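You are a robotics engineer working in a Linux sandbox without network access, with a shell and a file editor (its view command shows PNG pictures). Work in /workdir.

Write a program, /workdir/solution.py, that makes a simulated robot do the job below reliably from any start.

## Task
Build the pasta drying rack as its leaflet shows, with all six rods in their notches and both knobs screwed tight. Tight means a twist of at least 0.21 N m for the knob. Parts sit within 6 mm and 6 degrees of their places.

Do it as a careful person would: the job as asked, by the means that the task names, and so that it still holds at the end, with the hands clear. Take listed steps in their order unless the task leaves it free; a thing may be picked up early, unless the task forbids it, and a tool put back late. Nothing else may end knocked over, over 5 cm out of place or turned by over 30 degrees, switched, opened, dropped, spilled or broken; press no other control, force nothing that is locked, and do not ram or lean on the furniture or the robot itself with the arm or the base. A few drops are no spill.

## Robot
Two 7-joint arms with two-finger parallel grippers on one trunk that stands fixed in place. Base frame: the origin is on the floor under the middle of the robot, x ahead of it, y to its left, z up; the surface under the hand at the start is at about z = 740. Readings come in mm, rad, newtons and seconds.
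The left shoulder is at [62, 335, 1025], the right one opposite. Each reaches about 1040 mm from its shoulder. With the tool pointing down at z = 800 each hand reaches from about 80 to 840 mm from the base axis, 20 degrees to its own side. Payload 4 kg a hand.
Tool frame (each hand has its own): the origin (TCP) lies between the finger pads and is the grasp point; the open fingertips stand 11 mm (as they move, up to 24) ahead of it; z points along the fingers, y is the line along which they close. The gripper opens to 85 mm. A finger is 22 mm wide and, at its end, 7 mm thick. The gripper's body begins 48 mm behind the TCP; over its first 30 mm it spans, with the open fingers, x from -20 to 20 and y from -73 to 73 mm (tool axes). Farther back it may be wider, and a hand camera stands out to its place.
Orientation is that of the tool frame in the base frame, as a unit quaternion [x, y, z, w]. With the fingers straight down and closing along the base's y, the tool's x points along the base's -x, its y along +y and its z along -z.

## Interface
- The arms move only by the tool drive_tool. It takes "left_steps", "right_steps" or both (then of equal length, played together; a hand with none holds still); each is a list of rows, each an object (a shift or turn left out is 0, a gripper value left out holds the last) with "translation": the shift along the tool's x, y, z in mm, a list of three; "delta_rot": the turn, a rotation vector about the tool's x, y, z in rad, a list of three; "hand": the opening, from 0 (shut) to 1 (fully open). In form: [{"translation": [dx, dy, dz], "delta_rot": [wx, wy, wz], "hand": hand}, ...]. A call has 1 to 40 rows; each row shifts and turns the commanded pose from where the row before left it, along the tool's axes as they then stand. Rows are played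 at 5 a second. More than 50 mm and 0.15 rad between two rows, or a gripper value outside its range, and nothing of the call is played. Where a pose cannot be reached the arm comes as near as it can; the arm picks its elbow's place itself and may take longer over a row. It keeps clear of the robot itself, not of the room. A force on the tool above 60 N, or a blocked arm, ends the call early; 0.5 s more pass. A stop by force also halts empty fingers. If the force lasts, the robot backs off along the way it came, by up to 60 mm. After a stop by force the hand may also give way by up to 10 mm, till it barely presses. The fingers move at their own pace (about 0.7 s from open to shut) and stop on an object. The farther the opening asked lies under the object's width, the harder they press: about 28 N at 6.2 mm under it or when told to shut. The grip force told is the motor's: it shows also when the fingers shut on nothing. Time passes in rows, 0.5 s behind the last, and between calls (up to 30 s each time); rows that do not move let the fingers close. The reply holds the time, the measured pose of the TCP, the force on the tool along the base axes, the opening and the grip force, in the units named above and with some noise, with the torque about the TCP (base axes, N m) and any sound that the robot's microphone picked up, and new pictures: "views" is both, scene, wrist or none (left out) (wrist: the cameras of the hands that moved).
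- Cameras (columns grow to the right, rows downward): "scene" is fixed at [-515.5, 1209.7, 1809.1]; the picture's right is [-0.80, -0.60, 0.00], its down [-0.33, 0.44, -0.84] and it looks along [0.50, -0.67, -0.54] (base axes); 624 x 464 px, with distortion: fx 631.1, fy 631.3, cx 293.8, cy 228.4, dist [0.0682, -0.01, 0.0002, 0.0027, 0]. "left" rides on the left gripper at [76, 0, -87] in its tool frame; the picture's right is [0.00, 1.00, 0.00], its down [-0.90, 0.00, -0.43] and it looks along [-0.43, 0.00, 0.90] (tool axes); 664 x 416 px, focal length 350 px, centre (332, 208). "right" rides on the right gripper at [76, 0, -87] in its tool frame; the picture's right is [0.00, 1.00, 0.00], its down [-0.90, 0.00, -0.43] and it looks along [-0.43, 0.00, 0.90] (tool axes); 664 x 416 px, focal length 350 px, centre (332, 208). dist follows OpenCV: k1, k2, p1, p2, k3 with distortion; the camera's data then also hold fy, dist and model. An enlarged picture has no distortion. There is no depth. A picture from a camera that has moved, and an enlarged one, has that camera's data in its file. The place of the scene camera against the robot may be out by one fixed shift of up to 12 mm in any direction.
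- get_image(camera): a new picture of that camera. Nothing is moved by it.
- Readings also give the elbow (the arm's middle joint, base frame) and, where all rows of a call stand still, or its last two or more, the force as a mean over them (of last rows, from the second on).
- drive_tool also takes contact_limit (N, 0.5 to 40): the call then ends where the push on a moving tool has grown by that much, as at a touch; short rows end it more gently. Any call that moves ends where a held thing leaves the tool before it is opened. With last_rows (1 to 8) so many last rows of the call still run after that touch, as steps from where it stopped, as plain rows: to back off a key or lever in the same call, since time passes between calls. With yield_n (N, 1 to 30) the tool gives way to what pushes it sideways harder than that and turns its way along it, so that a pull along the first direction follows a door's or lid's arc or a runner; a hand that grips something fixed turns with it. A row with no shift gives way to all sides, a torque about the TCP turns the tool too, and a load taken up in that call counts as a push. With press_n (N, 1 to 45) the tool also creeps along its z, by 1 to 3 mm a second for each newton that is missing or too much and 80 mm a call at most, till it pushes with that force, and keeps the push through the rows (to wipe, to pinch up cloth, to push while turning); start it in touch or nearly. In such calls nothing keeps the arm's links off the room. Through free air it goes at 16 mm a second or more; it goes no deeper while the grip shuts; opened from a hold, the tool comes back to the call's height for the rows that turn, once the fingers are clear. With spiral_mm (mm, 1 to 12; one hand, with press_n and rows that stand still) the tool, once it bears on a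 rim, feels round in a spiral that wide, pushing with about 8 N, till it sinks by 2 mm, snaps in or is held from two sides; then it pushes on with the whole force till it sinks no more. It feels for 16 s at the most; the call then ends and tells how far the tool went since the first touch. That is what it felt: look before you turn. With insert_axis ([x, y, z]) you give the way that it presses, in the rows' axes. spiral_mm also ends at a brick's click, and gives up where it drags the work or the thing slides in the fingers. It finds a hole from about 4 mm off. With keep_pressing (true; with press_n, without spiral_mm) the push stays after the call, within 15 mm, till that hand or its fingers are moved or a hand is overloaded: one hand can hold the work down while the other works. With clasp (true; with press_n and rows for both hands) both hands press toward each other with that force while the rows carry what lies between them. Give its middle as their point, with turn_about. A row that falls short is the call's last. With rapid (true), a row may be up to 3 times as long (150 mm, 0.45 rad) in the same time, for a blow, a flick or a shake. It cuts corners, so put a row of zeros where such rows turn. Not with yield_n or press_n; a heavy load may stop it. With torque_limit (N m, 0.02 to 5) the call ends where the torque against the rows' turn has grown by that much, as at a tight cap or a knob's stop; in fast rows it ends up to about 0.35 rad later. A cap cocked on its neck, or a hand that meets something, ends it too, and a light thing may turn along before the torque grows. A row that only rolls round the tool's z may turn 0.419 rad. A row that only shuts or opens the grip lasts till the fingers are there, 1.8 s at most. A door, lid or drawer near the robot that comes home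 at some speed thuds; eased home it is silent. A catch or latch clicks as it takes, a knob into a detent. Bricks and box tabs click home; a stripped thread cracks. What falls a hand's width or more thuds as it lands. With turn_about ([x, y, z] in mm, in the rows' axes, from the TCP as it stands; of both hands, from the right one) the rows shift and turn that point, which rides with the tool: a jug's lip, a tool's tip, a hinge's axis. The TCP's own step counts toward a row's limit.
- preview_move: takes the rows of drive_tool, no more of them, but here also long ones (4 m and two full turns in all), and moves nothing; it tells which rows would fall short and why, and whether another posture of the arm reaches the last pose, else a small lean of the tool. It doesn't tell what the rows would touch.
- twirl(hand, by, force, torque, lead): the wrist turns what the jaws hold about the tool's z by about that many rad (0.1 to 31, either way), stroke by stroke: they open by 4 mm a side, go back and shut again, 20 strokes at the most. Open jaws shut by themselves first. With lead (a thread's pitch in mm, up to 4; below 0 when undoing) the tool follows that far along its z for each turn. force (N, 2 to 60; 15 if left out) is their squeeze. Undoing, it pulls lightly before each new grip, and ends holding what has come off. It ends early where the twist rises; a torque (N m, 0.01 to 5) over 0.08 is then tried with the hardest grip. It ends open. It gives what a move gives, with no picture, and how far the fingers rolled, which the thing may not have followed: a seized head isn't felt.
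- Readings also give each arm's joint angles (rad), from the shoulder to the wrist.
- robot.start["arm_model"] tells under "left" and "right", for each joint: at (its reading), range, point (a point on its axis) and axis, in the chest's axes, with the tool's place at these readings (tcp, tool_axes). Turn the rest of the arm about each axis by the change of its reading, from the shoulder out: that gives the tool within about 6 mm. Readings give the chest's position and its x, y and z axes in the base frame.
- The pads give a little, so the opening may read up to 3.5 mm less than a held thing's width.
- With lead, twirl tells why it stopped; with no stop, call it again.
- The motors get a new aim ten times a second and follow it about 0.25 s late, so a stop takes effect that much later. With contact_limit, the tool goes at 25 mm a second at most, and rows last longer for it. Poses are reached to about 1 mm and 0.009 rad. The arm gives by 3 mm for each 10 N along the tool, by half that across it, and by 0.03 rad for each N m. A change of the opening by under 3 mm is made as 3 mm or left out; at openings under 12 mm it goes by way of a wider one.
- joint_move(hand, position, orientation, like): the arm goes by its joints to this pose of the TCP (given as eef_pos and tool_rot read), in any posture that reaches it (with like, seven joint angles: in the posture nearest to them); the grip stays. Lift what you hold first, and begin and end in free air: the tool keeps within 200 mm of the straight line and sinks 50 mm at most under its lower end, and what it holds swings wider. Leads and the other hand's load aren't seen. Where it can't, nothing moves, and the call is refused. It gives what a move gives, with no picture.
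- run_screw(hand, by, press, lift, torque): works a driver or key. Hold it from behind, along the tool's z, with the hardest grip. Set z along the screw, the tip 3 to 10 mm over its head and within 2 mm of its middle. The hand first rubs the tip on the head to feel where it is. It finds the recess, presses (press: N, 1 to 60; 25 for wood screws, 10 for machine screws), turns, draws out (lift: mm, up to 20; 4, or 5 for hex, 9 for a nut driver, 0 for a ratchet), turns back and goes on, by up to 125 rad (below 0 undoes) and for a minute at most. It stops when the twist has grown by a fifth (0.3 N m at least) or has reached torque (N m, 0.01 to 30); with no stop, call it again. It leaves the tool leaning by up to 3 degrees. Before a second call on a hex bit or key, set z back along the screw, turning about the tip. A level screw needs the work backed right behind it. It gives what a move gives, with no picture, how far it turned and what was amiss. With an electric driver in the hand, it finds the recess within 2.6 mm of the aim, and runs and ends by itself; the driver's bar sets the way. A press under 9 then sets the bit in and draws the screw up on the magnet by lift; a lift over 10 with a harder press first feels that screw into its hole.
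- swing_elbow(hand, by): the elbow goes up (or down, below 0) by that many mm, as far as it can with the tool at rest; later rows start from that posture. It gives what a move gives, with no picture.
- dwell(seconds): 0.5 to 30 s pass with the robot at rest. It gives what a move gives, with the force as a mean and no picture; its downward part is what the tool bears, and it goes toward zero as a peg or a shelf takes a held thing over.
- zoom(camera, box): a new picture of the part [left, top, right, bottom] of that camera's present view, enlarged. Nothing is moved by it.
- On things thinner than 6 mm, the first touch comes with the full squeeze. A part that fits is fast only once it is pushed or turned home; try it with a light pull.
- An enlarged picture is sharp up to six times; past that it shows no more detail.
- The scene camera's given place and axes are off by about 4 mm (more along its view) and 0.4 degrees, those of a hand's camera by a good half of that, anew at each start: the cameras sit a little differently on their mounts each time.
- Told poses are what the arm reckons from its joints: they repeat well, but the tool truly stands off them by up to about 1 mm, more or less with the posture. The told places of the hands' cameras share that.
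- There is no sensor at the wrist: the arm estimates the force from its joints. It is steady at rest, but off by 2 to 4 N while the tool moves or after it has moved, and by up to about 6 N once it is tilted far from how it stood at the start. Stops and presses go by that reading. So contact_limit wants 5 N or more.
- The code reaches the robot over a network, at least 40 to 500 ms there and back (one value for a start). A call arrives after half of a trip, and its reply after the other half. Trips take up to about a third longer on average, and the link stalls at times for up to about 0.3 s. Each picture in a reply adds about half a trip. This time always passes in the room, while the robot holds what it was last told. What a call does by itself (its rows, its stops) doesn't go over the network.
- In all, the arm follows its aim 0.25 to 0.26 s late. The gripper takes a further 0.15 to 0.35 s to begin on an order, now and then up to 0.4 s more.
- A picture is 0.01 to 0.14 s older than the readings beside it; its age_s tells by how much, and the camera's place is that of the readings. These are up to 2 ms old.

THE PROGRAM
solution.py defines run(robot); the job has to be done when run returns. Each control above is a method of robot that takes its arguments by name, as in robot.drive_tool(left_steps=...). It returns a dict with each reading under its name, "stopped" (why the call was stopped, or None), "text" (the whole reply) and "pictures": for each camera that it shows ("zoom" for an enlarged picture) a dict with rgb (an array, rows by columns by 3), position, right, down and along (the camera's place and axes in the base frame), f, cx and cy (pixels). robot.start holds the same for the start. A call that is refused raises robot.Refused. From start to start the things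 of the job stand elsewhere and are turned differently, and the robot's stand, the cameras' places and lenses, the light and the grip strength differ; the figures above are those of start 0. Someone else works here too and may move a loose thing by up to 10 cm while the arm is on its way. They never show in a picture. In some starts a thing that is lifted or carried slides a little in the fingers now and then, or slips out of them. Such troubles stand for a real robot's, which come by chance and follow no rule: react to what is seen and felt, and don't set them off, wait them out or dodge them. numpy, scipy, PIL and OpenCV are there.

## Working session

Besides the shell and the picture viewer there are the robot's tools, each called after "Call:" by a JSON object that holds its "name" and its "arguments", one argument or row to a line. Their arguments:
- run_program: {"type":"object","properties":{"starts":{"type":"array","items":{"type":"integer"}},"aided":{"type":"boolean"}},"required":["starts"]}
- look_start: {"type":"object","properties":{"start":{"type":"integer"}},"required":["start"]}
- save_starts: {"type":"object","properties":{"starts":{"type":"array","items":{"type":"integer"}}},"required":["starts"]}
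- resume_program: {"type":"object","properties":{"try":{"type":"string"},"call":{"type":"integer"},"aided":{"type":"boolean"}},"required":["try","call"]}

Start 0 reads:
clock: 0.0
left_eef_pos: [541.0, 55.0, 1061.7]
left_tool_rot: [-0.001, 1.0, -0.001, 0.001]
left_contact_force: [0.0, 0.0, 0.0]
left_torque: [0.0, 0.0, 0.0]
left_grip_width: 85.1
left_finger_force: 0.0
left_joint angles: [0.286, 0.658, -0.527, 0.951, 0.312, 1.597, 2.433]
left_elbow: [305.9, 264.1, 1360.1]
right_eef_pos: [442.3, -375.1, 1075.5]
right_tool_rot: [-0.001, 1.0, 0.0, 0.001]
right_contact_force: [0.0, 0.0, 0.0]
right_torque: [0.0, 0.0, 0.0]
right_grip_width: 85.1
right_finger_force: 0.1
right_joint angles: [0.869, 0.389, 1.422, 1.593, -0.387, 1.492, -2.567]
right_elbow: [175.2, -210.3, 1412.0]
chest position: [0.0, -0.1, 1024.9]
chest axes: [[1.0, 0.0004, 0.0], [-0.0004, 1.0, 0.0], [0.0, 0.0, 1.0]]
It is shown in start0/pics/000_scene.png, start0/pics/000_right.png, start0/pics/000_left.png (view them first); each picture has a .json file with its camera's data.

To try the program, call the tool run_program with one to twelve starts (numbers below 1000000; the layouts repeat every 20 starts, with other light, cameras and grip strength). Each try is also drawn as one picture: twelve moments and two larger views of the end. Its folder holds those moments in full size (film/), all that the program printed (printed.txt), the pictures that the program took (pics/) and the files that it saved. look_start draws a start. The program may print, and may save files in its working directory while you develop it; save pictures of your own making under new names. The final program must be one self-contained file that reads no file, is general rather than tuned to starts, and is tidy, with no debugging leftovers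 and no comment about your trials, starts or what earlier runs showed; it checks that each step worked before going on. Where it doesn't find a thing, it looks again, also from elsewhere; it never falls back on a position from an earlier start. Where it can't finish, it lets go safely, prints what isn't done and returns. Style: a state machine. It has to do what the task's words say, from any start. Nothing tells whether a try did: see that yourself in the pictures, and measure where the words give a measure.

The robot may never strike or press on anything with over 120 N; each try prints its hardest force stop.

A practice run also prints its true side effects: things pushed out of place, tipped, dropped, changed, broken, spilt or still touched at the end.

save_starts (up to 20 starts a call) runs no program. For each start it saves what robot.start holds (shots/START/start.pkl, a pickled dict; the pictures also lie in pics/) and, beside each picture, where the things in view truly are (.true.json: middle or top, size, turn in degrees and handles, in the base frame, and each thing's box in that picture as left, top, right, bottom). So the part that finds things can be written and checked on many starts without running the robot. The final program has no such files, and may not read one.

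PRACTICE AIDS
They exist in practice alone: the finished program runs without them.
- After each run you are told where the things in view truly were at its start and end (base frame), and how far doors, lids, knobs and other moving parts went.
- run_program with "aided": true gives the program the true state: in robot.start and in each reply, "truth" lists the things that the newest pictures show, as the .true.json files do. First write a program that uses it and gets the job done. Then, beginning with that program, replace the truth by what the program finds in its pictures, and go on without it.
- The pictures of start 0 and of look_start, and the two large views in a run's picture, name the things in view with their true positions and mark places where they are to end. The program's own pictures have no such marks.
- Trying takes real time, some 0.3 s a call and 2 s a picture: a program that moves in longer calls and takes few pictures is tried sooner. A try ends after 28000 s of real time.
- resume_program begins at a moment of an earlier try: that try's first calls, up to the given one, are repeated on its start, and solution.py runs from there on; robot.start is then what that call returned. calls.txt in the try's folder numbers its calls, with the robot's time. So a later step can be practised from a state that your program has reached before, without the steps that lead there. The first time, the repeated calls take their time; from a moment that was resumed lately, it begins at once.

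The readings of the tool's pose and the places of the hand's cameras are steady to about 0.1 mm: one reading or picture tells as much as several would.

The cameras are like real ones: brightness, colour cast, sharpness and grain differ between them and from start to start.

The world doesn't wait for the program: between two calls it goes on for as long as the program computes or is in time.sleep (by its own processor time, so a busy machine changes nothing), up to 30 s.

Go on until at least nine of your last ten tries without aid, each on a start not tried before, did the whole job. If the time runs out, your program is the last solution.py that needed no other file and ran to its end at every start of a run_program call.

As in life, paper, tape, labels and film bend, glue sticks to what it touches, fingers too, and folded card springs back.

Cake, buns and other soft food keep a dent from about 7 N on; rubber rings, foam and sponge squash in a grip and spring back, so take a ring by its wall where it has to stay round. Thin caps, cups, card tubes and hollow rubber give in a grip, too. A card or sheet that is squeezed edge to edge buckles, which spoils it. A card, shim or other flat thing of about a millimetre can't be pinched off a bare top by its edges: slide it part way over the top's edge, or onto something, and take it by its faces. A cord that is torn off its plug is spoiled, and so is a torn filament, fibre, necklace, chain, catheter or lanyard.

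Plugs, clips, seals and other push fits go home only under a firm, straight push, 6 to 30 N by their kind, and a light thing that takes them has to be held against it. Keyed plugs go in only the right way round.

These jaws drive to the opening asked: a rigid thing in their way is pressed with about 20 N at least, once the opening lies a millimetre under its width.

```bash
cd /workdir; ls -laR . | head -50; nproc; free -g; python3 -c "import cv2, numpy, scipy; print(cv2.__version__, numpy.__version__, scipy.__version__)"; for f in start0/pics/*.json; do echo $f; cat $f; echo; done
```

```text
.:
total 16
drwxr-xr-x  4 agent agent 4096 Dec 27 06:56 .
drwxr-xr-x 22 root  root  4096 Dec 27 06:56 ..
drwxr-xr-x  2 agent agent 4096 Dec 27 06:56 pics
drwxr-xr-x  3 agent agent 4096 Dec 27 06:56 start0

./pics:
total 8
drwxr-xr-x 2 agent agent 4096 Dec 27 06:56 .
drwxr-xr-x 4 agent agent 4096 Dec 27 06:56 ..

./start0:
total 12
drwxr-xr-x 3 agent agent 4096 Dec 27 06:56 .
drwxr-xr-x 4 agent agent 4096 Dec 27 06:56 ..
drwxr-xr-x 2 agent agent 4096 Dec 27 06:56 pics

./start0/pics:
total 1032
drwxr-xr-x 2 agent agent   4096 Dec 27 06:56 .
drwxr-xr-x 3 agent agent   4096 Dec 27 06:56 ..
-rw-r--r-- 1 agent agent    193 Jan  1  1970 000_left.json
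-rw-r--r-- 1 agent agent 315704 Jan  1  1970 000_left.png
-rw-r--r-- 1 agent agent    196 Jan  1  1970 000_right.json
-rw-r--r-- 1 agent agent 302440 Jan  1  1970 000_right.png
-rw-r--r-- 1 agent agent    274 Jan  1  1970 000_scene.json
-rw-r--r-- 1 agent agent 412916 Jan  1  1970 000_scene.png
2
               total        used        free      shared  buff/cache   available
Mem:               3           0           3           0           0           3
Swap:              0           0           0
4.12.0 2.3.5 1.16.1
start0/pics/000_left.json
{"position": [464.7, 54.8, 1148.6], "right": [-0.0017, 1.0, -0.002], "down": [0.9019, 0.0024, 0.4319], "along": [0.4319, -0.0011, -0.9019], "f": 349.9, "cx": 332.0, "cy": 208.0, "age_s": 0.047}
start0/pics/000_right.json
{"position": [366.7, -375.6, 1162.4], "right": [-0.0009, 1.0, -0.0005], "down": [0.9026, 0.0011, 0.4305], "along": [0.4305, -0.0001, -0.9026], "f": 349.9, "cx": 332.0, "cy": 208.0, "age_s": 0.029}
start0/pics/000_scene.json
{"position": [-515.5, 1209.7, 1809.1], "right": [-0.8012, -0.5984, 0.0], "down": [-0.326, 0.4364, -0.8386], "along": [0.5018, -0.6719, -0.5447], "f": 631.1, "cx": 293.8, "cy": 228.4, "fy": 631.3, "dist": [0.0682, -0.01, 0.0002, 0.0027, 0], "model": "radial", "age_s": 0.029}
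```

View /workdir/start0/pics/000_scene.png

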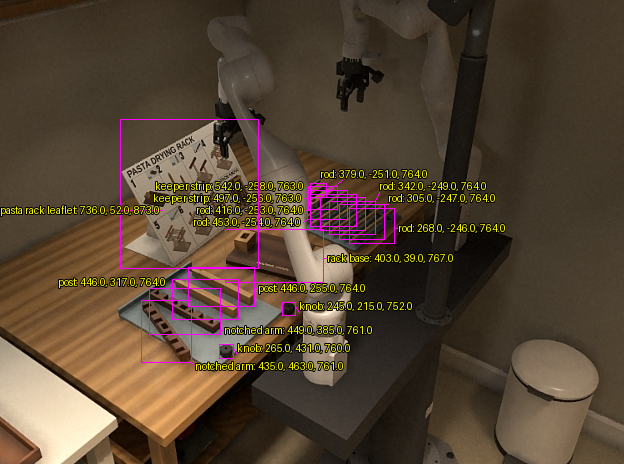

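View /workdir/start0/pics/000_right.png

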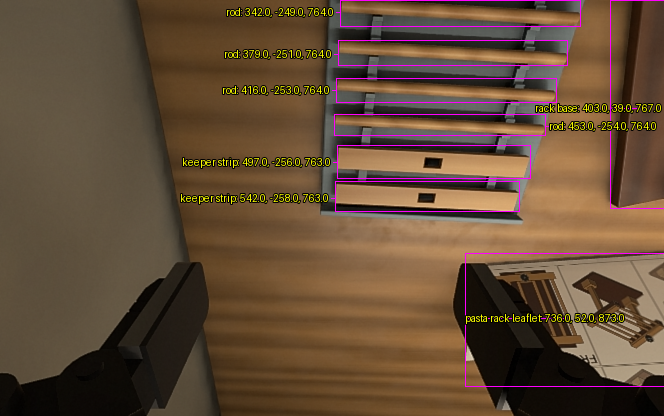

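View /workdir/start0/pics/000_left.png

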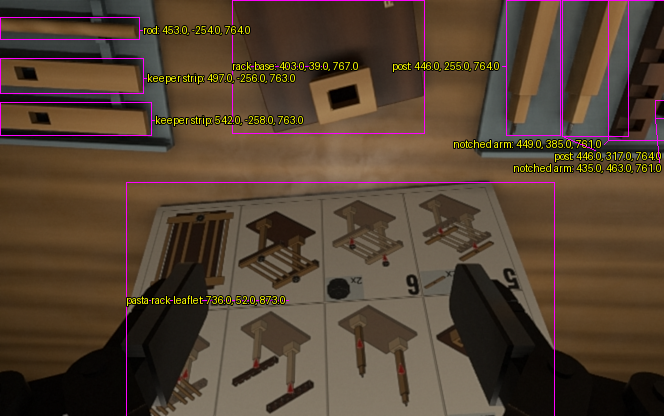

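Call:
{"name": "save_starts", "arguments": {
  "starts": [0,1,2,3,4,5,6,7,8,9,10,11,12,13,14,15,16,17,18,19]
}}

```text
shots/0: start.pkl, pics/000_scene.true.json, pics/000_right.true.json, pics/000_left.true.json
shots/1: start.pkl, pics/000_scene.true.json, pics/000_right.true.json, pics/000_left.true.json
shots/2: start.pkl, pics/000_scene.true.json, pics/000_right.true.json, pics/000_left.true.json
shots/3: start.pkl, pics/000_scene.true.json, pics/000_right.true.json, pics/000_left.true.json
shots/4: start.pkl, pics/000_scene.true.json, pics/000_right.true.json, pics/000_left.true.json
shots/5: start.pkl, pics/000_scene.true.json, pics/000_right.true.json, pics/000_left.true.json
shots/6: start.pkl, pics/000_scene.true.json, pics/000_right.true.json, pics/000_left.true.json
shots/7: start.pkl, pics/000_scene.true.json, pics/000_right.true.json, pics/000_left.true.json
shots/8: start.pkl, pics/000_scene.true.json, pics/000_right.true.json, pics/000_left.true.json
shots/9: start.pkl, pics/000_scene.true.json, pics/000_right.true.json, pics/000_left.true.json
shots/10: start.pkl, pics/000_scene.true.json, pics/000_right.true.json, pics/000_left.true.json
shots/11: start.pkl, pics/000_scene.true.json, pics/000_right.true.json, pics/000_left.true.json
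shots/12: start.pkl, pics/000_scene.true.json, pics/000_right.true.json, pics/000_left.true.json
shots/13: start.pkl, pics/000_scene.true.json, pics/000_right.true.json, pics/000_left.true.json
shots/14: start.pkl, pics/000_scene.true.json, pics/000_right.true.json, pics/000_left.true.json
shots/15: start.pkl, pics/000_scene.true.json, pics/000_right.true.json, pics/000_left.true.json
shots/16: start.pkl, pics/000_scene.true.json, pics/000_right.true.json, pics/000_left.true.json
shots/17: start.pkl, pics/000_scene.true.json, pics/000_right.true.json, pics/000_left.true.json
shots/18: start.pkl, pics/000_scene.true.json, pics/000_right.true.json, pics/000_left.true.json
shots/19: start.pkl, pics/000_scene.true.json, pics/000_right.true.json, pics/000_left.true.json
```

```bash
cd /workdir; ls -la shots/0 shots/0/pics; cat shots/0/pics/000_scene.true.json; echo; python3 -c "
import pickle
s=pickle.load(open('shots/0/start.pkl','rb'))
for k,v in s.items():
    if k=='pictures':
        for c,p in v.items(): print(c,{a:(b if a!='rgb' else b.shape) for a,b in p.items()})
    else: print(k,repr(v))
"
```

```text
shots/0:
total 2484
drwxr-xr-x  3 agent agent    4096 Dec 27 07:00 .
drwxr-xr-x 22 agent agent    4096 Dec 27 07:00 ..
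drwxr-xr-x  2 agent agent    4096 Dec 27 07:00 pics
-rw-r--r--  1 agent agent 2530746 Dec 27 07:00 start.pkl

shots/0/pics:
total 1056
drwxr-xr-x 2 agent agent   4096 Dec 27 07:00 .
drwxr-xr-x 3 agent agent   4096 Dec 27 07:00 ..
-rw-r--r-- 1 agent agent    193 Jan  1  1970 000_left.json
-rw-r--r-- 1 agent agent 315871 Jan  1  1970 000_left.png
-rw-r--r-- 1 agent agent   2488 Jan  1  1970 000_left.true.json
-rw-r--r-- 1 agent agent    196 Jan  1  1970 000_right.json
-rw-r--r-- 1 agent agent 308111 Jan  1  1970 000_right.png
-rw-r--r-- 1 agent agent   2469 Jan  1  1970 000_right.true.json
-rw-r--r-- 1 agent agent    274 Jan  1  1970 000_scene.json
-rw-r--r-- 1 agent agent 415289 Jan  1  1970 000_scene.png
-rw-r--r-- 1 agent agent   2709 Jan  1  1970 000_scene.true.json
{"time_s": 0.0, "things": [{"name": "rack base", "centre": [403.0, 39.0, 767.0], "size": [280.0, 170.0, 54.0], "yaw": -166.0, "tilt": 0, "foot_top_z": [740.0, 794.0], "box": [225, 229, 323, 282]}, {"name": "post", "centre": [446.0, 255.0, 764.0], "size": [18.0, 28.0, 224.0], "yaw": 90.0, "tilt": 90, "foot_top_z": [750.0, 778.0], "box": [188, 267, 254, 306]}, {"name": "notched arm", "centre": [449.0, 385.0, 761.0], "size": [26.0, 224.0, 22.0], "yaw": -90.0, "tilt": 0, "foot_top_z": [750.0, 772.0], "box": [149, 288, 220, 334]}, {"name": "keeper strip", "centre": [497.0, -256.0, 763.0], "size": [26.0, 224.0, 10.0], "yaw": 177.0, "tilt": 0, "foot_top_z": [758.0, 768.0], "box": [308, 186, 337, 209]}, {"name": "post", "centre": [446.0, 317.0, 764.0], "size": [18.0, 28.0, 224.0], "yaw": 90.0, "tilt": 90, "foot_top_z": [750.0, 778.0], "box": [172, 279, 238, 319]}, {"name": "notched arm", "centre": [435.0, 463.0, 761.0], "size": [26.0, 224.0, 22.0], "yaw": 71.0, "tilt": 0, "foot_top_z": [750.0, 772.0], "box": [141,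 300, 191, 362]}, {"name": "keeper strip", "centre": [542.0, -258.0, 763.0], "size": [26.0, 224.0, 10.0], "yaw": 177.0, "tilt": 0, "foot_top_z": [758.0, 768.0], "box": [310, 183, 326, 197]}, {"name": "rod", "centre": [268.0, -246.0, 764.0], "size": [236.0, 12.0, 12.0], "yaw": -93.0, "tilt": 11, "foot_top_z": [757.0, 771.0], "box": [349, 208, 394, 243]}, {"name": "rod", "centre": [305.0, -247.0, 764.0], "size": [236.0, 12.0, 12.0], "yaw": -93.0, "tilt": 11, "foot_top_z": [757.0, 771.0], "box": [339, 204, 384, 239]}, {"name": "rod", "centre": [342.0, -249.0, 764.0], "size": [236.0, 12.0, 12.0], "yaw": -93.0, "tilt": 11, "foot_top_z": [757.0, 771.0], "box": [329, 201, 375, 234]}, {"name": "rod", "centre": [379.0, -251.0, 764.0], "size": [236.0, 12.0, 12.0], "yaw": -93.0, "tilt": 11, "foot_top_z": [757.0, 771.0], "box": [320, 197, 365, 230]}, {"name": "rod", "centre": [416.0, -253.0, 764.0], "size": [236.0, 12.0, 12.0], "yaw": -93.0, "tilt": 11, "foot_top_z": [757.0, 771.0], "box": [310, 194, 356, 226]}, {"name": "rod", "centre": [453.0, -254.0, 764.0], "size": [236.0, 12.0, 12.0], "yaw": -93.0, "tilt": 11, "foot_top_z": [757.0, 771.0], "box": [307, 190, 347, 219]}, {"name": "knob", "centre": [265.0, 431.0, 760.0], "size": [32.0, 32.0, 20.0], "yaw": -77.0, "tilt": 0, "foot_top_z": [750.0, 770.0], "box": [219, 344, 233, 358]}, {"name": "knob", "centre": [245.0, 215.0, 752.0], "size": [32.0, 32.0, 20.0], "yaw": 122.0, "tilt": 10, "foot_top_z": [738.0, 765.0], "box": [282, 302, 295, 315]}, {"name": "pasta rack leaflet", "centre": [736.0, 52.0, 873.0], "size": [420.0, 193.0, 265.0], "yaw": -85.0, "tilt": 0, "foot_top_z": [740.0, 1005.0], "box": [120, 119, 258, 268]}]}
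stopped None
text 'clock: 0.0\nleft_eef_pos: [541.0, 55.0, 1061.7]\nleft_tool_rot: [-0.001, 1.0, -0.001, 0.001]\nleft_contact_force: [0.0, 0.0, 0.0]\nleft_torque: [0.0, 0.0, 0.0]\nleft_grip_width: 85.1\nleft_finger_force: 0.0\nleft_joint angles: [0.286, 0.658, -0.527, 0.951, 0.312, 1.597, 2.433]\nleft_elbow: [305.9, 264.1, 1360.1]\nright_eef_pos: [442.3, -375.1, 1075.5]\nright_tool_rot: [-0.001, 1.0, 0.0, 0.001]\nright_contact_force: [0.0, 0.0, 0.0]\nright_torque: [0.0, 0.0, 0.0]\nright_grip_width: 85.1\nright_finger_force: 0.1\nright_joint angles: [0.869, 0.389, 1.422, 1.593, -0.387, 1.492, -2.567]\nright_elbow: [175.2, -210.3, 1412.0]\nchest position: [0.0, -0.1, 1024.9]\nchest axes: [[1.0, 0.0004, 0.0], [-0.0004, 1.0, 0.0], [0.0, 0.0, 1.0]]'
clock 0.0
left_eef_pos [541.0, 55.0, 1061.7]
left_tool_rot [-0.001, 1.0, -0.001, 0.001]
left_contact_force [0.0, 0.0, 0.0]
left_torque [0.0, 0.0, 0.0]
left_grip_width 85.1
left_finger_force 0.0
left_joint angles [0.286, 0.658, -0.527, 0.951, 0.312, 1.597, 2.433]
left_elbow [305.9, 264.1, 1360.1]
right_eef_pos [442.3, -375.1, 1075.5]
right_tool_rot [-0.001, 1.0, 0.0, 0.001]
right_contact_force [0.0, 0.0, 0.0]
right_torque [0.0, 0.0, 0.0]
right_grip_width 85.1
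right_finger_force 0.1
right_joint angles [0.869, 0.389, 1.422, 1.593, -0.387, 1.492, -2.567]
right_elbow [175.2, -210.3, 1412.0]
chest position [0.0, -0.1, 1024.9]
chest axes [[1.0, 0.0004, 0.0], [-0.0004, 1.0, 0.0], [0.0, 0.0, 1.0]]
scene {'position': array([-515.5, 1209.7, 1809.1]), 'right': array([-0.8012, -0.5984,  0.    ]), 'down': array([-0.326 ,  0.4364, -0.8386]), 'along': array([ 0.5018, -0.6719, -0.5447]), 'f': 631.1, 'cx': 293.8, 'cy': 228.4, 'fy': 631.3, 'dist': array([ 0.0682, -0.01  ,  0.0002,  0.0027,  0.    ]), 'model': 'radial', 'age_s': 0.029, 'rgb': (464, 624, 3)}
right {'position': array([ 366.7, -375.6, 1162.4]), 'right': array([-9.e-04,  1.e+00, -5.e-04]), 'down': array([0.9026, 0.0011, 0.4305]), 'along': array([ 4.305e-01, -1.000e-04, -9.026e-01]), 'f': 349.9, 'cx': 332.0, 'cy': 208.0, 'age_s': 0.029, 'rgb': (416, 664, 3)}
left {'position': array([ 464.7,   54.8, 1148.6]), 'right': array([-0.0017,  1.    , -0.002 ]), 'down': array([0.9019, 0.0024, 0.4319]), 'along': array([ 0.4319, -0.0011, -0.9019]), 'f': 349.9, 'cx': 332.0, 'cy': 208.0, 'age_s': 0.047, 'rgb': (416, 664, 3)}
arm_model {'left': {'at': [0.28571, 0.65712, -0.52674, 0.95138, 0.31259, 1.5975, 2.43264], 'range': [[-3.05433, 3.05433], [-2.19911, 2.19911], [-3.05433, 3.05433], [0.03491, 2.53073], [-3.05433, 3.05433], [-2.04204, 2.04204], [-3.05433, 3.05433]], 'point': [[60.0, 330.0, -128.4], [61.5, 335.2, 0.0], [186.6, 305.1, 166.6], [305.9, 264.3, 335.1], [460.3, 124.3, 343.2], [540.6, 55.3, 346.4], [540.9, 54.9, 178.9]], 'axis': [[0.0, 0.0, -1.0], [0.2818, 0.9595, 0.0], [0.5861, -0.1721, 0.7917], [0.6255, 0.7173, -0.3071], [0.7596, -0.6497, 0.0297], [0.65, 0.76, 0.0002], [0.0024, -0.0017, -1.0]], 'slides': [False, False, False, False, False, False, False], 'tcp': [541.2, 54.7, 36.9], 'tool_axes':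 [[-1.0, -0.0014, -0.0024], [-0.0014, 1.0, -0.0017], [0.0024, -0.0017, -1.0]]}, 'right': {'at': [0.8683, 0.38973, 1.42227, 1.59331, -0.38659, 1.49243, -2.56738], 'range': [[-3.05433, 3.05433], [-2.19911, 2.19911], [-3.05433, 3.05433], [0.03491, 2.53073], [-3.05433, 3.05433], [-2.04204, 2.04204], [-3.05433, 3.05433]], 'point': [[60.0, -330.0, -128.4], [64.1, -333.5, 0.0], [120.6, -276.6, 194.6], [175.3, -210.5, 386.8], [352.9, -318.2, 368.4], [441.7, -375.4, 360.2], [442.0, -375.3, 192.7]], 'axis': [[0.0, 0.0, 1.0], [-0.7633, 0.6461, 0.0], [-0.2455, -0.29, -0.925], [0.4782, 0.7938, -0.3758], [-0.8375, 0.5409, 0.077], [0.5426, 0.84, 0.0002], [-0.0012, 0.0005, 1.0]], 'slides': [False, False, False, False, False, False, False], 'tcp': [442.2, -375.4, 50.7], 'tool_axes': [[-1.0, -0.0006, -0.0012], [-0.0006, 1.0, -0.0005], [0.0012, -0.0005, -1.0]]}}
```

```bash
cd /workdir; mkdir -p dev; cat > dev/mont.py <<'E'
import cv2,sys,numpy as np
def mont(files,out,cols,scale=1.0,labels=None):
    ims=[cv2.imread(f) if isinstance(f,str) else f for f in files]
    ims=[cv2.resize(i,None,fx=scale,fy=scale,interpolation=cv2.INTER_AREA if scale<1 else cv2.INTER_CUBIC) for i in ims]
    H=max(i.shape[0] for i in ims);W=max(i.shape[1] for i in ims)
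    rows=(len(ims)+cols-1)//cols
    M=np.zeros((rows*H,cols*W,3),np.uint8)
    for k,i in enumerate(ims):
        M[k//cols*H:k//cols*H+i.shape[0],k%cols*W:k%cols*W+i.shape[1]]=i
        if labels: cv2.putText(M,str(labels[k]),(k%cols*W+3,k//cols*H+15),0,0.5,(0,255,255),1)
    cv2.imwrite(out,M)
if __name__=='__main__':
    mont(sys.argv[4:],sys.argv[1],int(sys.argv[2]),float(sys.argv[3]),[f.split('/')[-1][:-4] for f in sys.argv[4:]])
E
python3 -c "
import sys; sys.path.insert(0,'dev')
from mont import mont
mont([f'shots/{i}/pics/000_scene.png' for i in range(0,9)],'dev/m1.png',3,1.0,list(range(0,9)))
mont([f'shots/{i}/pics/000_scene.png' for i in range(9,20)],'dev/m2.png',4,0.8,list(range(9,20)))
import json,pickle
for i in range(20):
    T={}
    for c in ['scene','left','right']:
        for t in json.load(open(f'shots/{i}/pics/000_{c}.true.json'))['things']:
            T[(t['name'],tuple(t['centre']))]=t
    s=pickle.load(open(f'shots/{i}/start.pkl','rb'))
    print(i,s['left_eef_pos'],s['right_eef_pos'],s['chest position'],s['pictures']['scene']['position'])
    rods=[t for t in T.values() if t['name']=='rod']
    print('   rods',len(rods),rods[0]['centre'],rods[-1]['centre'],rods[0]['yaw'],rods[0]['size'])
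    print('  ','; '.join('%s %s y%d t%d'%(t['name'][:5],[int(x) for x in t['centre']],t['yaw'],t['tilt']) for t in sorted(T.values(),key=lambda t:t['name']) if t['name']!='rod'))
    if i<20: print('   sizes',set((t['name'][:5],tuple(t['size'])) for t in T.values())) if i<3 else None
"
```

```text
0 [541.0, 55.0, 1061.7] [442.3, -375.1, 1075.5] [0.0, -0.1, 1024.9] [-515.5 1209.7 1809.1]
   rods 6 [268.0, -246.0, 764.0] [453.0, -254.0, 764.0] -93.0 [236.0, 12.0, 12.0]
   keepe [497, -256, 763] y177 t0; keepe [542, -258, 763] y177 t0; knob [265, 431, 760] y-77 t0; knob [245, 215, 752] y122 t10; notch [449, 385, 761] y-90 t0; notch [435, 463, 761] y71 t0; pasta [736, 52, 873] y-85 t0; post [446, 255, 764] y90 t90; post [446, 317, 764] y90 t90; rack  [403, 39, 767] y-166 t0
   sizes {('knob', (32.0, 32.0, 20.0)), ('notch', (26.0, 224.0, 22.0)), ('pasta', (420.0, 193.0, 265.0)), ('post', (18.0, 28.0, 224.0)), ('rod', (236.0, 12.0, 12.0)), ('keepe', (26.0, 224.0, 10.0)), ('rack ', (280.0, 170.0, 54.0))}
1 [525.3, 138.8, 1012.3] [465.6, -280.3, 1046.5] [0.1, -0.1, 1024.8] [ 154.3  898.7 1381. ]
   rods 6 [265.0, -196.0, 764.0] [449.0, -181.0, 764.0] -85.0 [236.0, 12.0, 12.0]
   keepe [493, -178, 763] y-175 t0; keepe [538, -174, 763] y-175 t0; knob [243, 527, 755] y-12 t36; knob [259, 409, 760] y91 t0; notch [449, 485, 761] y-90 t0; notch [449, 549, 761] y-90 t0; pasta [738, 164, 873] y-89 t0; post [446, 355, 764] y90 t90; post [446, 417, 764] y90 t90; rack  [417, 122, 767] y-88 t0
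   sizes {('knob', (32.0, 32.0, 20.0)), ('notch', (26.0, 224.0, 22.0)), ('pasta', (420.0, 193.0, 265.0)), ('post', (18.0, 28.0, 224.0)), ('rod', (236.0, 12.0, 12.0)), ('keepe', (26.0, 224.0, 10.0)), ('rack ', (280.0, 170.0, 54.0))}
2 [541.3, 46.6, 1077.4] [506.6, -410.8, 1002.8] [0.0, 0.0, 1024.8] [  75.7  906.6 1407.4]
   rods 6 [287.0, -219.0, 764.0] [472.0, -226.0, 764.0] -92.0 [236.0, 12.0, 12.0]
   keepe [516, -227, 763] y178 t0; keepe [561, -229, 763] y178 t0; knob [299, 376, 760] y-174 t0; knob [250, 414, 760] y1 t0; notch [441, 492, 761] y-88 t0; notch [363, 587, 761] y93 t0; pasta [728, 135, 873] y-93 t0; post [444, 362, 764] y92 t90; post [441, 424, 764] y92 t90; rack  [396, 149, 767] y-105 t0
   sizes {('knob', (32.0, 32.0, 20.0)), ('notch', (26.0, 224.0, 22.0)), ('pasta', (420.0, 193.0, 265.0)), ('post', (18.0, 28.0, 224.0)), ('rod', (236.0, 12.0, 12.0)), ('keepe', (26.0, 224.0, 10.0)), ('rack ', (280.0, 170.0, 54.0))}
3 [445.7, 114.4, 1046.9] [491.7, -231.2, 1000.9] [0.1, 0.0, 1024.5] [ 102.2  918.2 1528.2]
   rods 6 [272.0, -161.0, 764.0] [457.0, -164.0, 764.0] -91.0 [236.0, 12.0, 12.0]
   keepe [501, -165, 763] y179 t0; keepe [546, -165, 763] y179 t0; knob [283, 340, 760] y66 t0; knob [520, 602, 755] y172 t90; notch [449, 485, 761] y-90 t0; notch [240, 556, 757] y-174 t17; post [446, 355, 764] y90 t90; post [446, 417, 764] y90 t90; rack  [436, 143, 767] y-84 t0; rod b [413, -163, 753] y-91 t0
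4 [451.1, 85.5, 1045.0] [448.8, -305.9, 1093.1] [-0.2, -0.0, 1024.8] [  11.2  874.2 1409.6]
   rods 6 [277.0, -184.0, 764.0] [462.0, -184.0, 764.0] -90.0 [236.0, 12.0, 12.0]
   keepe [506, -185, 763] y180 t0; keepe [551, -185, 763] y180 t0; knob [285, 399, 760] y25 t0; knob [235, 311, 755] y-170 t90; notch [438, 492, 761] y-92 t0; notch [348, 594, 761] y92 t0; pasta [742, 143, 873] y-79 t0; post [431, 362, 764] y88 t90; post [433, 424, 764] y88 t90; rack  [386, 133, 767] y163 t0
5 [532.8, 108.1, 1025.0] [471.2, -271.5, 1086.1] [0.0, 0.1, 1024.8] [  13.6  942.3 1078. ]
   rods 6 [312.0, -171.0, 764.0] [497.0, -164.0, 764.0] -88.0 [236.0, 12.0, 12.0]
   keepe [541, -162, 763] y-178 t0; keepe [586, -160, 763] y-178 t0; knob [285, 299, 755] y-84 t90; knob [366, 522, 760] y-76 t0; notch [499, 435, 761] y-90 t0; notch [545, 523, 761] y-68 t0; pasta [787, 122, 873] y-76 t0; post [496, 305, 764] y90 t90; post [496, 367, 764] y90 t90; rack  [445, 125, 767] y-163 t0
6 [431.8, 158.3, 1095.1] [457.1, -293.8, 1045.5] [-0.0, 0.1, 1024.8] [ -20.7  908.  1415.1]
   rods 6 [319.0, -155.0, 764.0] [504.0, -164.0, 764.0] -93.0 [236.0, 12.0, 12.0]
   keepe [548, -167, 763] y177 t0; keepe [593, -169, 763] y177 t0; knob [305, 606, 755] y8 t90; knob [347, 483, 760] y-34 t0; notch [499, 485, 761] y-90 t0; notch [503, 588, 761] y-120 t9; post [496, 355, 764] y90 t90; post [496, 417, 764] y90 t90; rack  [456, 164, 767] y29 t0; rod b [460, -162, 753] y-93 t0
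7 [455.5, 62.1, 990.1] [497.0, -382.2, 1016.5] [-0.0, -0.2, 1024.8] [-258.3 1121.3 2172.5]
   rods 6 [258.0, -189.0, 764.0] [443.0, -194.0, 764.0] -92.0 [236.0, 12.0, 12.0]
   keepe [487, -195, 763] y178 t0; keepe [532, -197, 763] y178 t0; knob [287, 303, 755] y-180 t90; knob [250, 452, 760] y-17 t0; notch [442, 476, 761] y-91 t0; notch [383, 559, 761] y111 t0; pasta [719, 215, 873] y-82 t0; post [437, 346, 764] y89 t90; post [438, 408, 764] y89 t90; rack  [432, 129, 767] y-94 t0
8 [429.4, 163.3, 1061.5] [412.0, -202.9, 1076.5] [0.0, 0.1, 1024.7] [ -49.2 -254.3 1660.4]
   rods 6 [278.0, -155.0, 764.0] [463.0, -155.0, 764.0] -90.0 [236.0, 12.0, 12.0]
   keepe [507, -155, 763] y-180 t0; keepe [552, -155, 763] y-180 t0; knob [258, 333, 760] y37 t0; knob [266, 430, 760] y126 t0; notch [449, 485, 761] y-90 t0; notch [449, 549, 761] y-90 t0; post [446, 355, 764] y90 t90; post [446, 417, 764] y90 t90; rack  [394, 158, 767] y26 t0; rod b [419, -155, 753] y-90 t0
9 [452.3, 84.0, 1049.9] [490.1, -391.5, 1033.2] [0.1, -0.2, 1024.9] [-279.  1148.6 2133.9]
   rods 6 [255.0, -205.0, 764.0] [440.0, -207.0, 764.0] -91.0 [236.0, 12.0, 12.0]
   keepe [484, -207, 763] y179 t0; keepe [529, -208, 763] y179 t0; knob [256, 500, 760] y-132 t0; knob [296, 251, 755] y3 t90; notch [449, 435, 761] y-90 t0; notch [459, 547, 759] y72 t11; pasta [694, 45, 873] y-87 t0; post [446, 305, 764] y90 t90; post [446, 367, 764] y90 t90; rack  [399, 81, 767] y-166 t0
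10 [438.9, 137.2, 1082.7] [418.3, -191.3, 1069.1] [-0.1, -0.1, 1024.8] [ -91.2  977.3 1059.7]
   rods 6 [269.0, -152.0, 764.0] [454.0, -153.0, 764.0] -90.0 [236.0, 12.0, 12.0]
   keepe [498, -154, 763] y180 t0; keepe [543, -154, 763] y180 t0; knob [270, 508, 760] y-82 t0; knob [292, 317, 755] y-170 t90; notch [438, 503, 761] y-87 t0; notch [360, 591, 761] y-84 t0; post [441, 373, 764] y93 t90; post [438, 435, 764] y93 t90; rack  [436, 167, 767] y-93 t0; rod b [410, -153, 753] y-90 t0
11 [524.9, 141.5, 989.7] [563.2, -317.1, 996.9] [0.1, 0.2, 1024.8] [-608.3 1165.1 1795.8]
   rods 6 [259.0, -189.0, 764.0] [444.0, -188.0, 764.0] -90.0 [236.0, 12.0, 12.0]
   keepe [488, -187, 763] y-180 t0; keepe [533, -187, 763] y-180 t0; knob [231, 520, 755] y80 t90; knob [253, 414, 760] y7 t0; notch [447, 497, 761] y-90 t0; notch [447, 561, 761] y-90 t0; pasta [738, 128, 873] y-77 t0; post [443, 367, 764] y90 t90; post [444, 429, 764] y90 t90; rack  [392, 199, 767] y-13 t0
12 [533.5, 104.3, 995.3] [536.4, -460.0, 1020.4] [-0.1, 0.1, 1024.7] [ 160.2  301.9 1870.6]
   rods 6 [276.0, -215.0, 764.0] [461.0, -214.0, 764.0] -90.0 [236.0, 12.0, 12.0]
   keepe [506, -213, 763] y-180 t0; keepe [551, -213, 763] y-180 t0; knob [228, 422, 755] y103 t90; notch [449, 435, 761] y-90 t0; notch [380, 546, 759] y-75 t12; pasta [733, 63, 873] y-95 t0; post [446, 305, 764] y90 t90; post [446, 367, 764] y90 t90; rack  [413, 87, 767] y-97 t0; rod b [418, -214, 753] y-90 t0
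13 [542.7, 6.4, 1062.4] [519.8, -350.4, 1023.3] [-0.1, 0.1, 1024.8] [-155.9 1012.5 2275.9]
   rods 6 [267.0, -223.0, 764.0] [451.0, -240.0, 764.0] -95.0 [236.0, 12.0, 12.0]
   keepe [495, -244, 763] y175 t0; keepe [540, -249, 763] y175 t0; knob [280, 521, 760] y-60 t0; knob [257, 402, 760] y136 t0; notch [436, 459, 761] y-88 t0; notch [433, 523, 761] y-88 t0; post [437, 329, 764] y92 t90; post [435, 391, 764] y92 t90; rack  [404, 86, 767] y-110 t0; rod b [408, -236, 753] y-95 t0
14 [528.8, 121.7, 1021.7] [496.1, -410.9, 1025.8] [0.0, 0.1, 1025.0] [ 101.1  -30.3 1862.5]
   rods 6 [262.0, -166.0, 764.0] [447.0, -175.0, 764.0] -93.0 [236.0, 12.0, 12.0]
   keepe [491, -177, 763] y177 t0; keepe [536, -179, 763] y177 t0; knob [280, 319, 760] y-5 t0; notch [375, 469, 761] y-80 t0; notch [430, 537, 761] y-91 t0; pasta [719, 105, 873] y-95 t0; post [422, 343, 764] y89 t90; post [424, 405, 764] y89 t90; rack  [378, 98, 767] y-178 t0; rod b [403, -173, 753] y-93 t0
15 [514.5, 174.5, 1025.1] [514.0, -354.1, 1001.2] [-0.1, 0.1, 1024.8] [ 112.8  931.4 1300.5]
   rods 6 [263.0, -171.0, 764.0] [448.0, -160.0, 764.0] -86.0 [236.0, 12.0, 12.0]
   keepe [492, -157, 763] y-176 t0; keepe [537, -154, 763] y-176 t0; knob [301, 550, 760] y-45 t0; knob [290, 461, 760] y-149 t0; notch [449, 485, 761] y-90 t0; notch [449, 549, 761] y-90 t0; pasta [738, 151, 873] y-98 t0; post [446, 355, 764] y90 t90; post [446, 417, 764] y90 t90; rack  [395, 171, 767] y-16 t0
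16 [533.3, 106.9, 1010.0] [474.5, -265.4, 1066.0] [0.1, 0.1, 1024.7] [ 219.7 1129.6 1851.7]
   rods 6 [265.0, -161.0, 764.0] [450.0, -163.0, 764.0] -91.0 [236.0, 12.0, 12.0]
   keepe [494, -164, 763] y179 t0; keepe [539, -164, 763] y179 t0; knob [508, 519, 760] y-132 t0; knob [495, 463, 760] y14 t0; notch [343, 569, 761] y-1 t0; notch [527, 597, 758] y98 t16; pasta [736, 180, 873] y-104 t0; post [446, 355, 764] y90 t90; post [446, 417, 764] y90 t90; rack  [405, 135, 767] y-150 t0
17 [376.7, -1.9, 1051.6] [469.6, -414.9, 1059.8] [0.0, -0.1, 1024.8] [-393.1  657.1 2293. ]
   rods 6 [278.0, -255.0, 764.0] [463.0, -255.0, 764.0] -90.0 [236.0, 12.0, 12.0]
   keepe [507, -255, 763] y-180 t0; keepe [552, -255, 763] y-180 t0; knob [282, 367, 760] y-41 t0; knob [283, 449, 760] y143 t0; notch [436, 378, 761] y-87 t0; notch [445, 474, 761] y-101 t0; post [440, 248, 764] y93 t90; post [437, 310, 764] y93 t90; rack  [411, 36, 767] y-92 t0; rod b [419, -255, 753] y-90 t0
18 [458.0, 42.8, 1000.2] [435.9, -324.8, 1089.2] [0.1, 0.0, 1024.7] [-659.1 1501.5 2142.2]
   rods 6 [387.0, -268.0, 764.0] [572.0, -269.0, 764.0] -90.0 [236.0, 12.0, 12.0]
   keepe [616, -270, 763] y180 t0; keepe [661, -270, 763] y180 t0; knob [332, 492, 755] y-84 t90; knob [371, 296, 760] y-150 t0; notch [428, 426, 761] y87 t0; notch [549, 499, 761] y-90 t0; post [546, 305, 764] y90 t90; post [546, 367, 764] y90 t90; rack  [478, 165, 767] y0 t0; rod b [528, -269, 753] y-90 t0
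19 [440.8, 131.2, 1070.7] [465.4, -280.6, 1010.7] [0.0, 0.0, 1024.9] [ 145.2  910.7 1414. ]
   rods 6 [271.0, -144.0, 764.0] [456.0, -136.0, 764.0] -87.0 [236.0, 12.0, 12.0]
   keepe [500, -134, 763] y-177 t0; keepe [545, -132, 763] y-177 t0; knob [247, 572, 760] y-168 t0; knob [261, 454, 760] y-84 t0; notch [433, 497, 761] y-92 t0; notch [435, 561, 761] y-92 t0; post [426, 368, 764] y88 t90; post [428, 429, 764] y88 t90; rack  [397, 180, 767] y174 t0; rod b [412, -138, 753] y-87 t0
```

View /workdir/dev/m1.png

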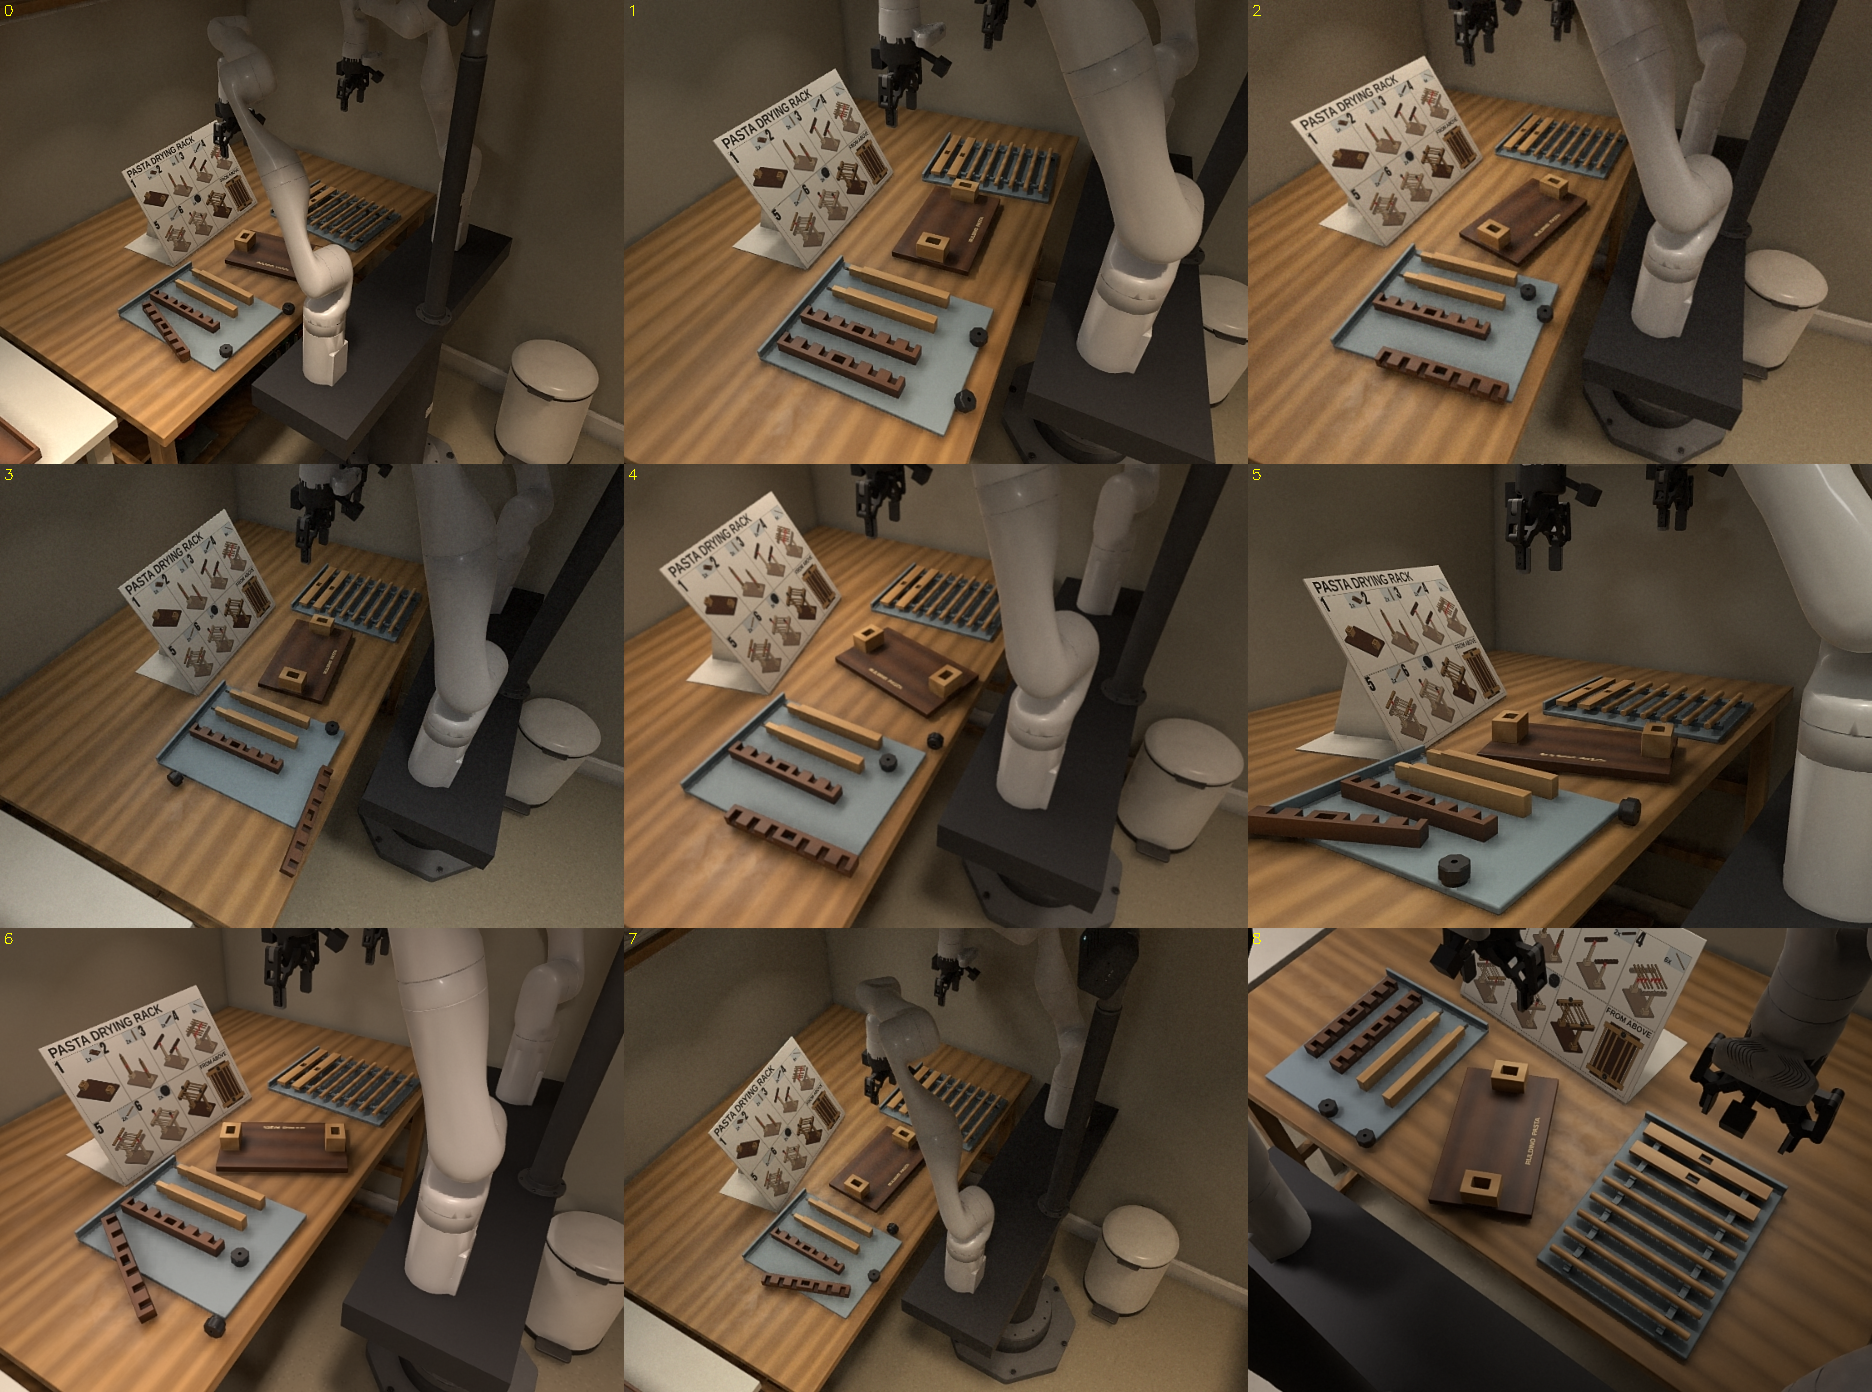

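View /workdir/dev/m2.png

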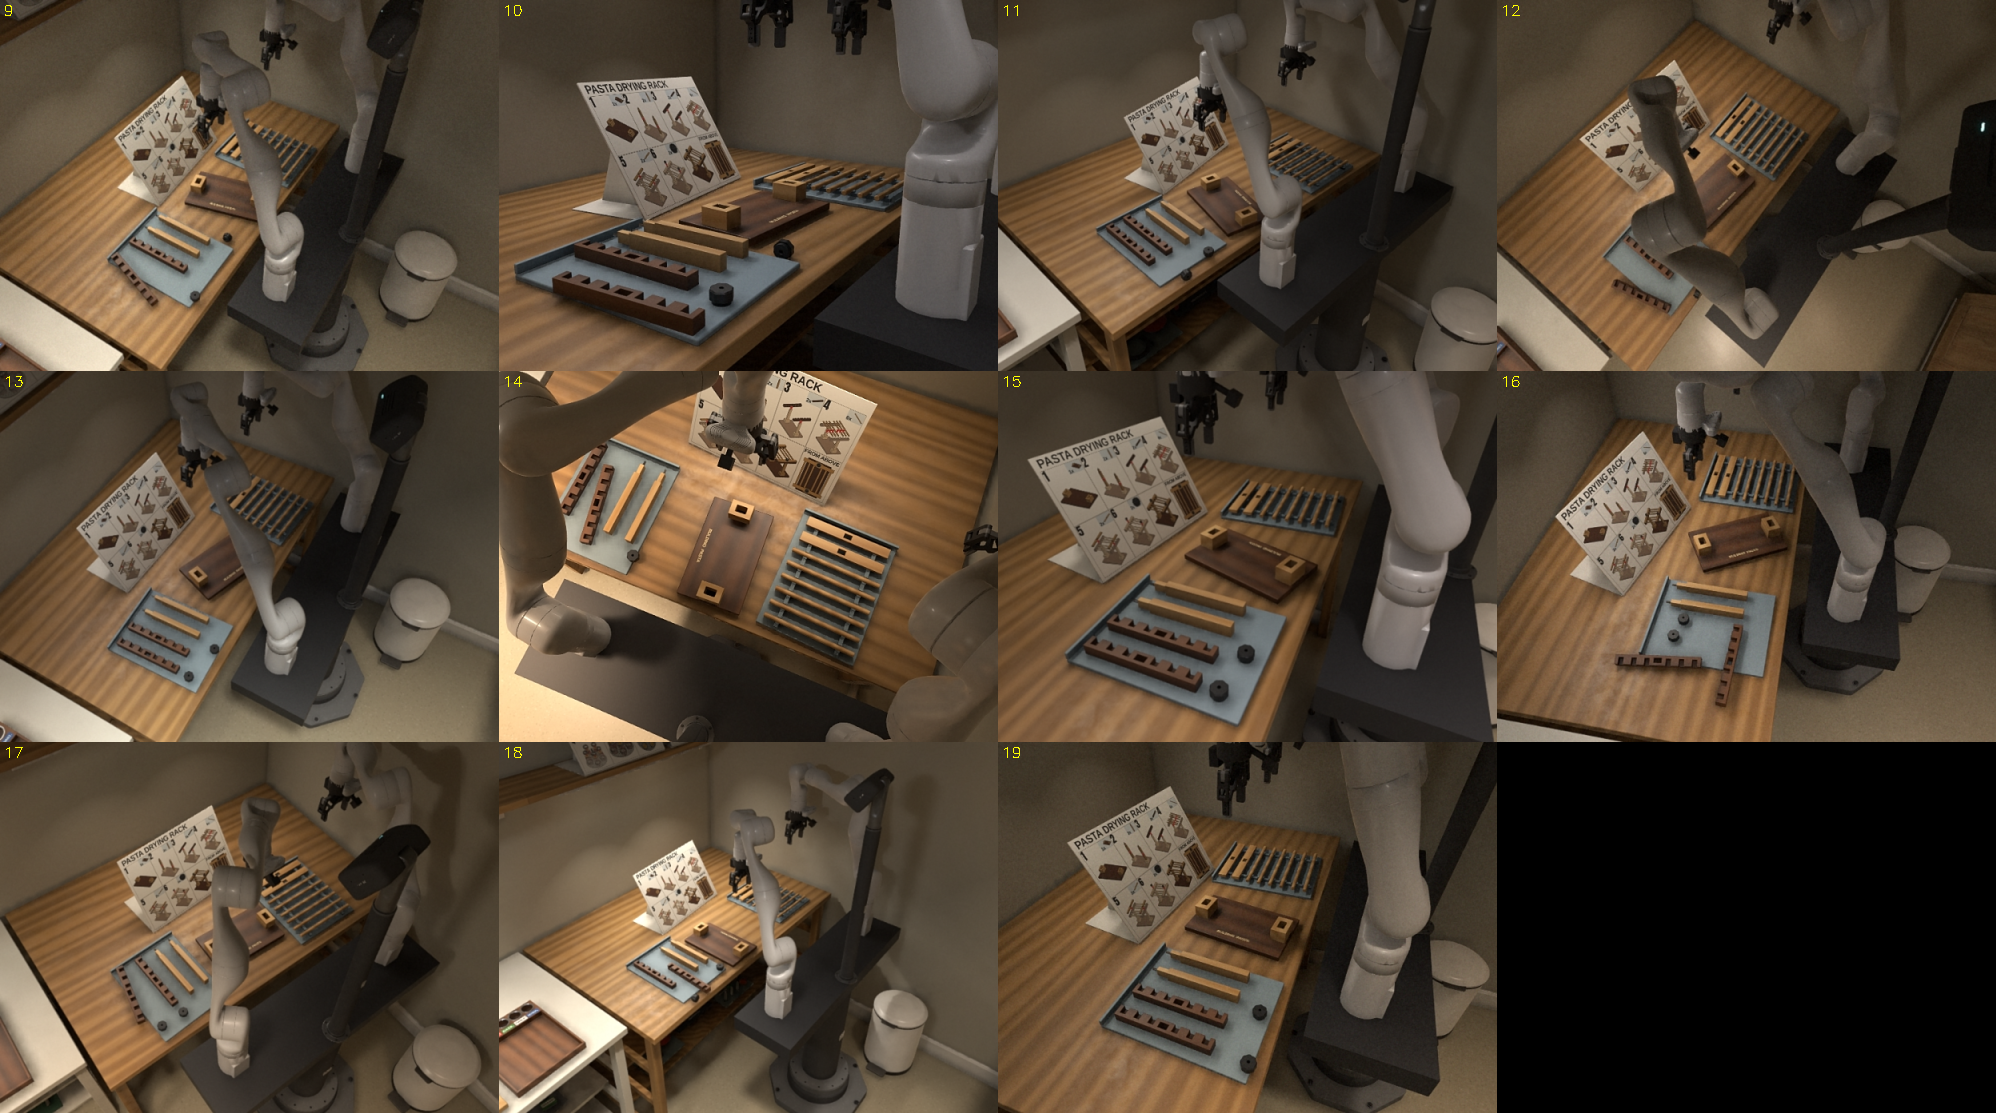

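Call:
{"name": "look_start", "arguments": {
  "start": 8
}}

```text
clock: 0.0
left_eef_pos: [429.4, 163.3, 1061.5]
left_tool_rot: [-0.001, 1.0, -0.001, -0.001]
left_contact_force: [0.0, 0.0, 0.0]
left_torque: [0.0, 0.0, 0.0]
left_grip_width: 85.3
left_finger_force: 0.1
left_joint angles: [-0.021, 0.286, -0.59, 1.522, 0.159, 1.382, 2.56]
left_elbow: [175.1, 338.9, 1429.0]
right_eef_pos: [412.0, -202.9, 1076.5]
right_tool_rot: [0.0, 1.0, 0.0, 0.0]
right_contact_force: [0.0, 0.0, 0.0]
right_torque: [0.0, 0.0, 0.0]
right_grip_width: 85.3
right_finger_force: 0.1
right_joint angles: [-0.546, 0.379, -1.257, 1.566, 0.361, 1.461, 2.412]
right_elbow: [183.0, -416.0, 1418.0]
chest position: [0.0, 0.1, 1024.7]
chest axes: [[1.0, 0.0004, 0.0], [-0.0004, 1.0, 0.0], [0.0, 0.0, 1.0]]
pictures: runs/002_start8/pics/000_scene.png, runs/002_start8/pics/000_right.png, runs/002_start8/pics/000_left.png
```

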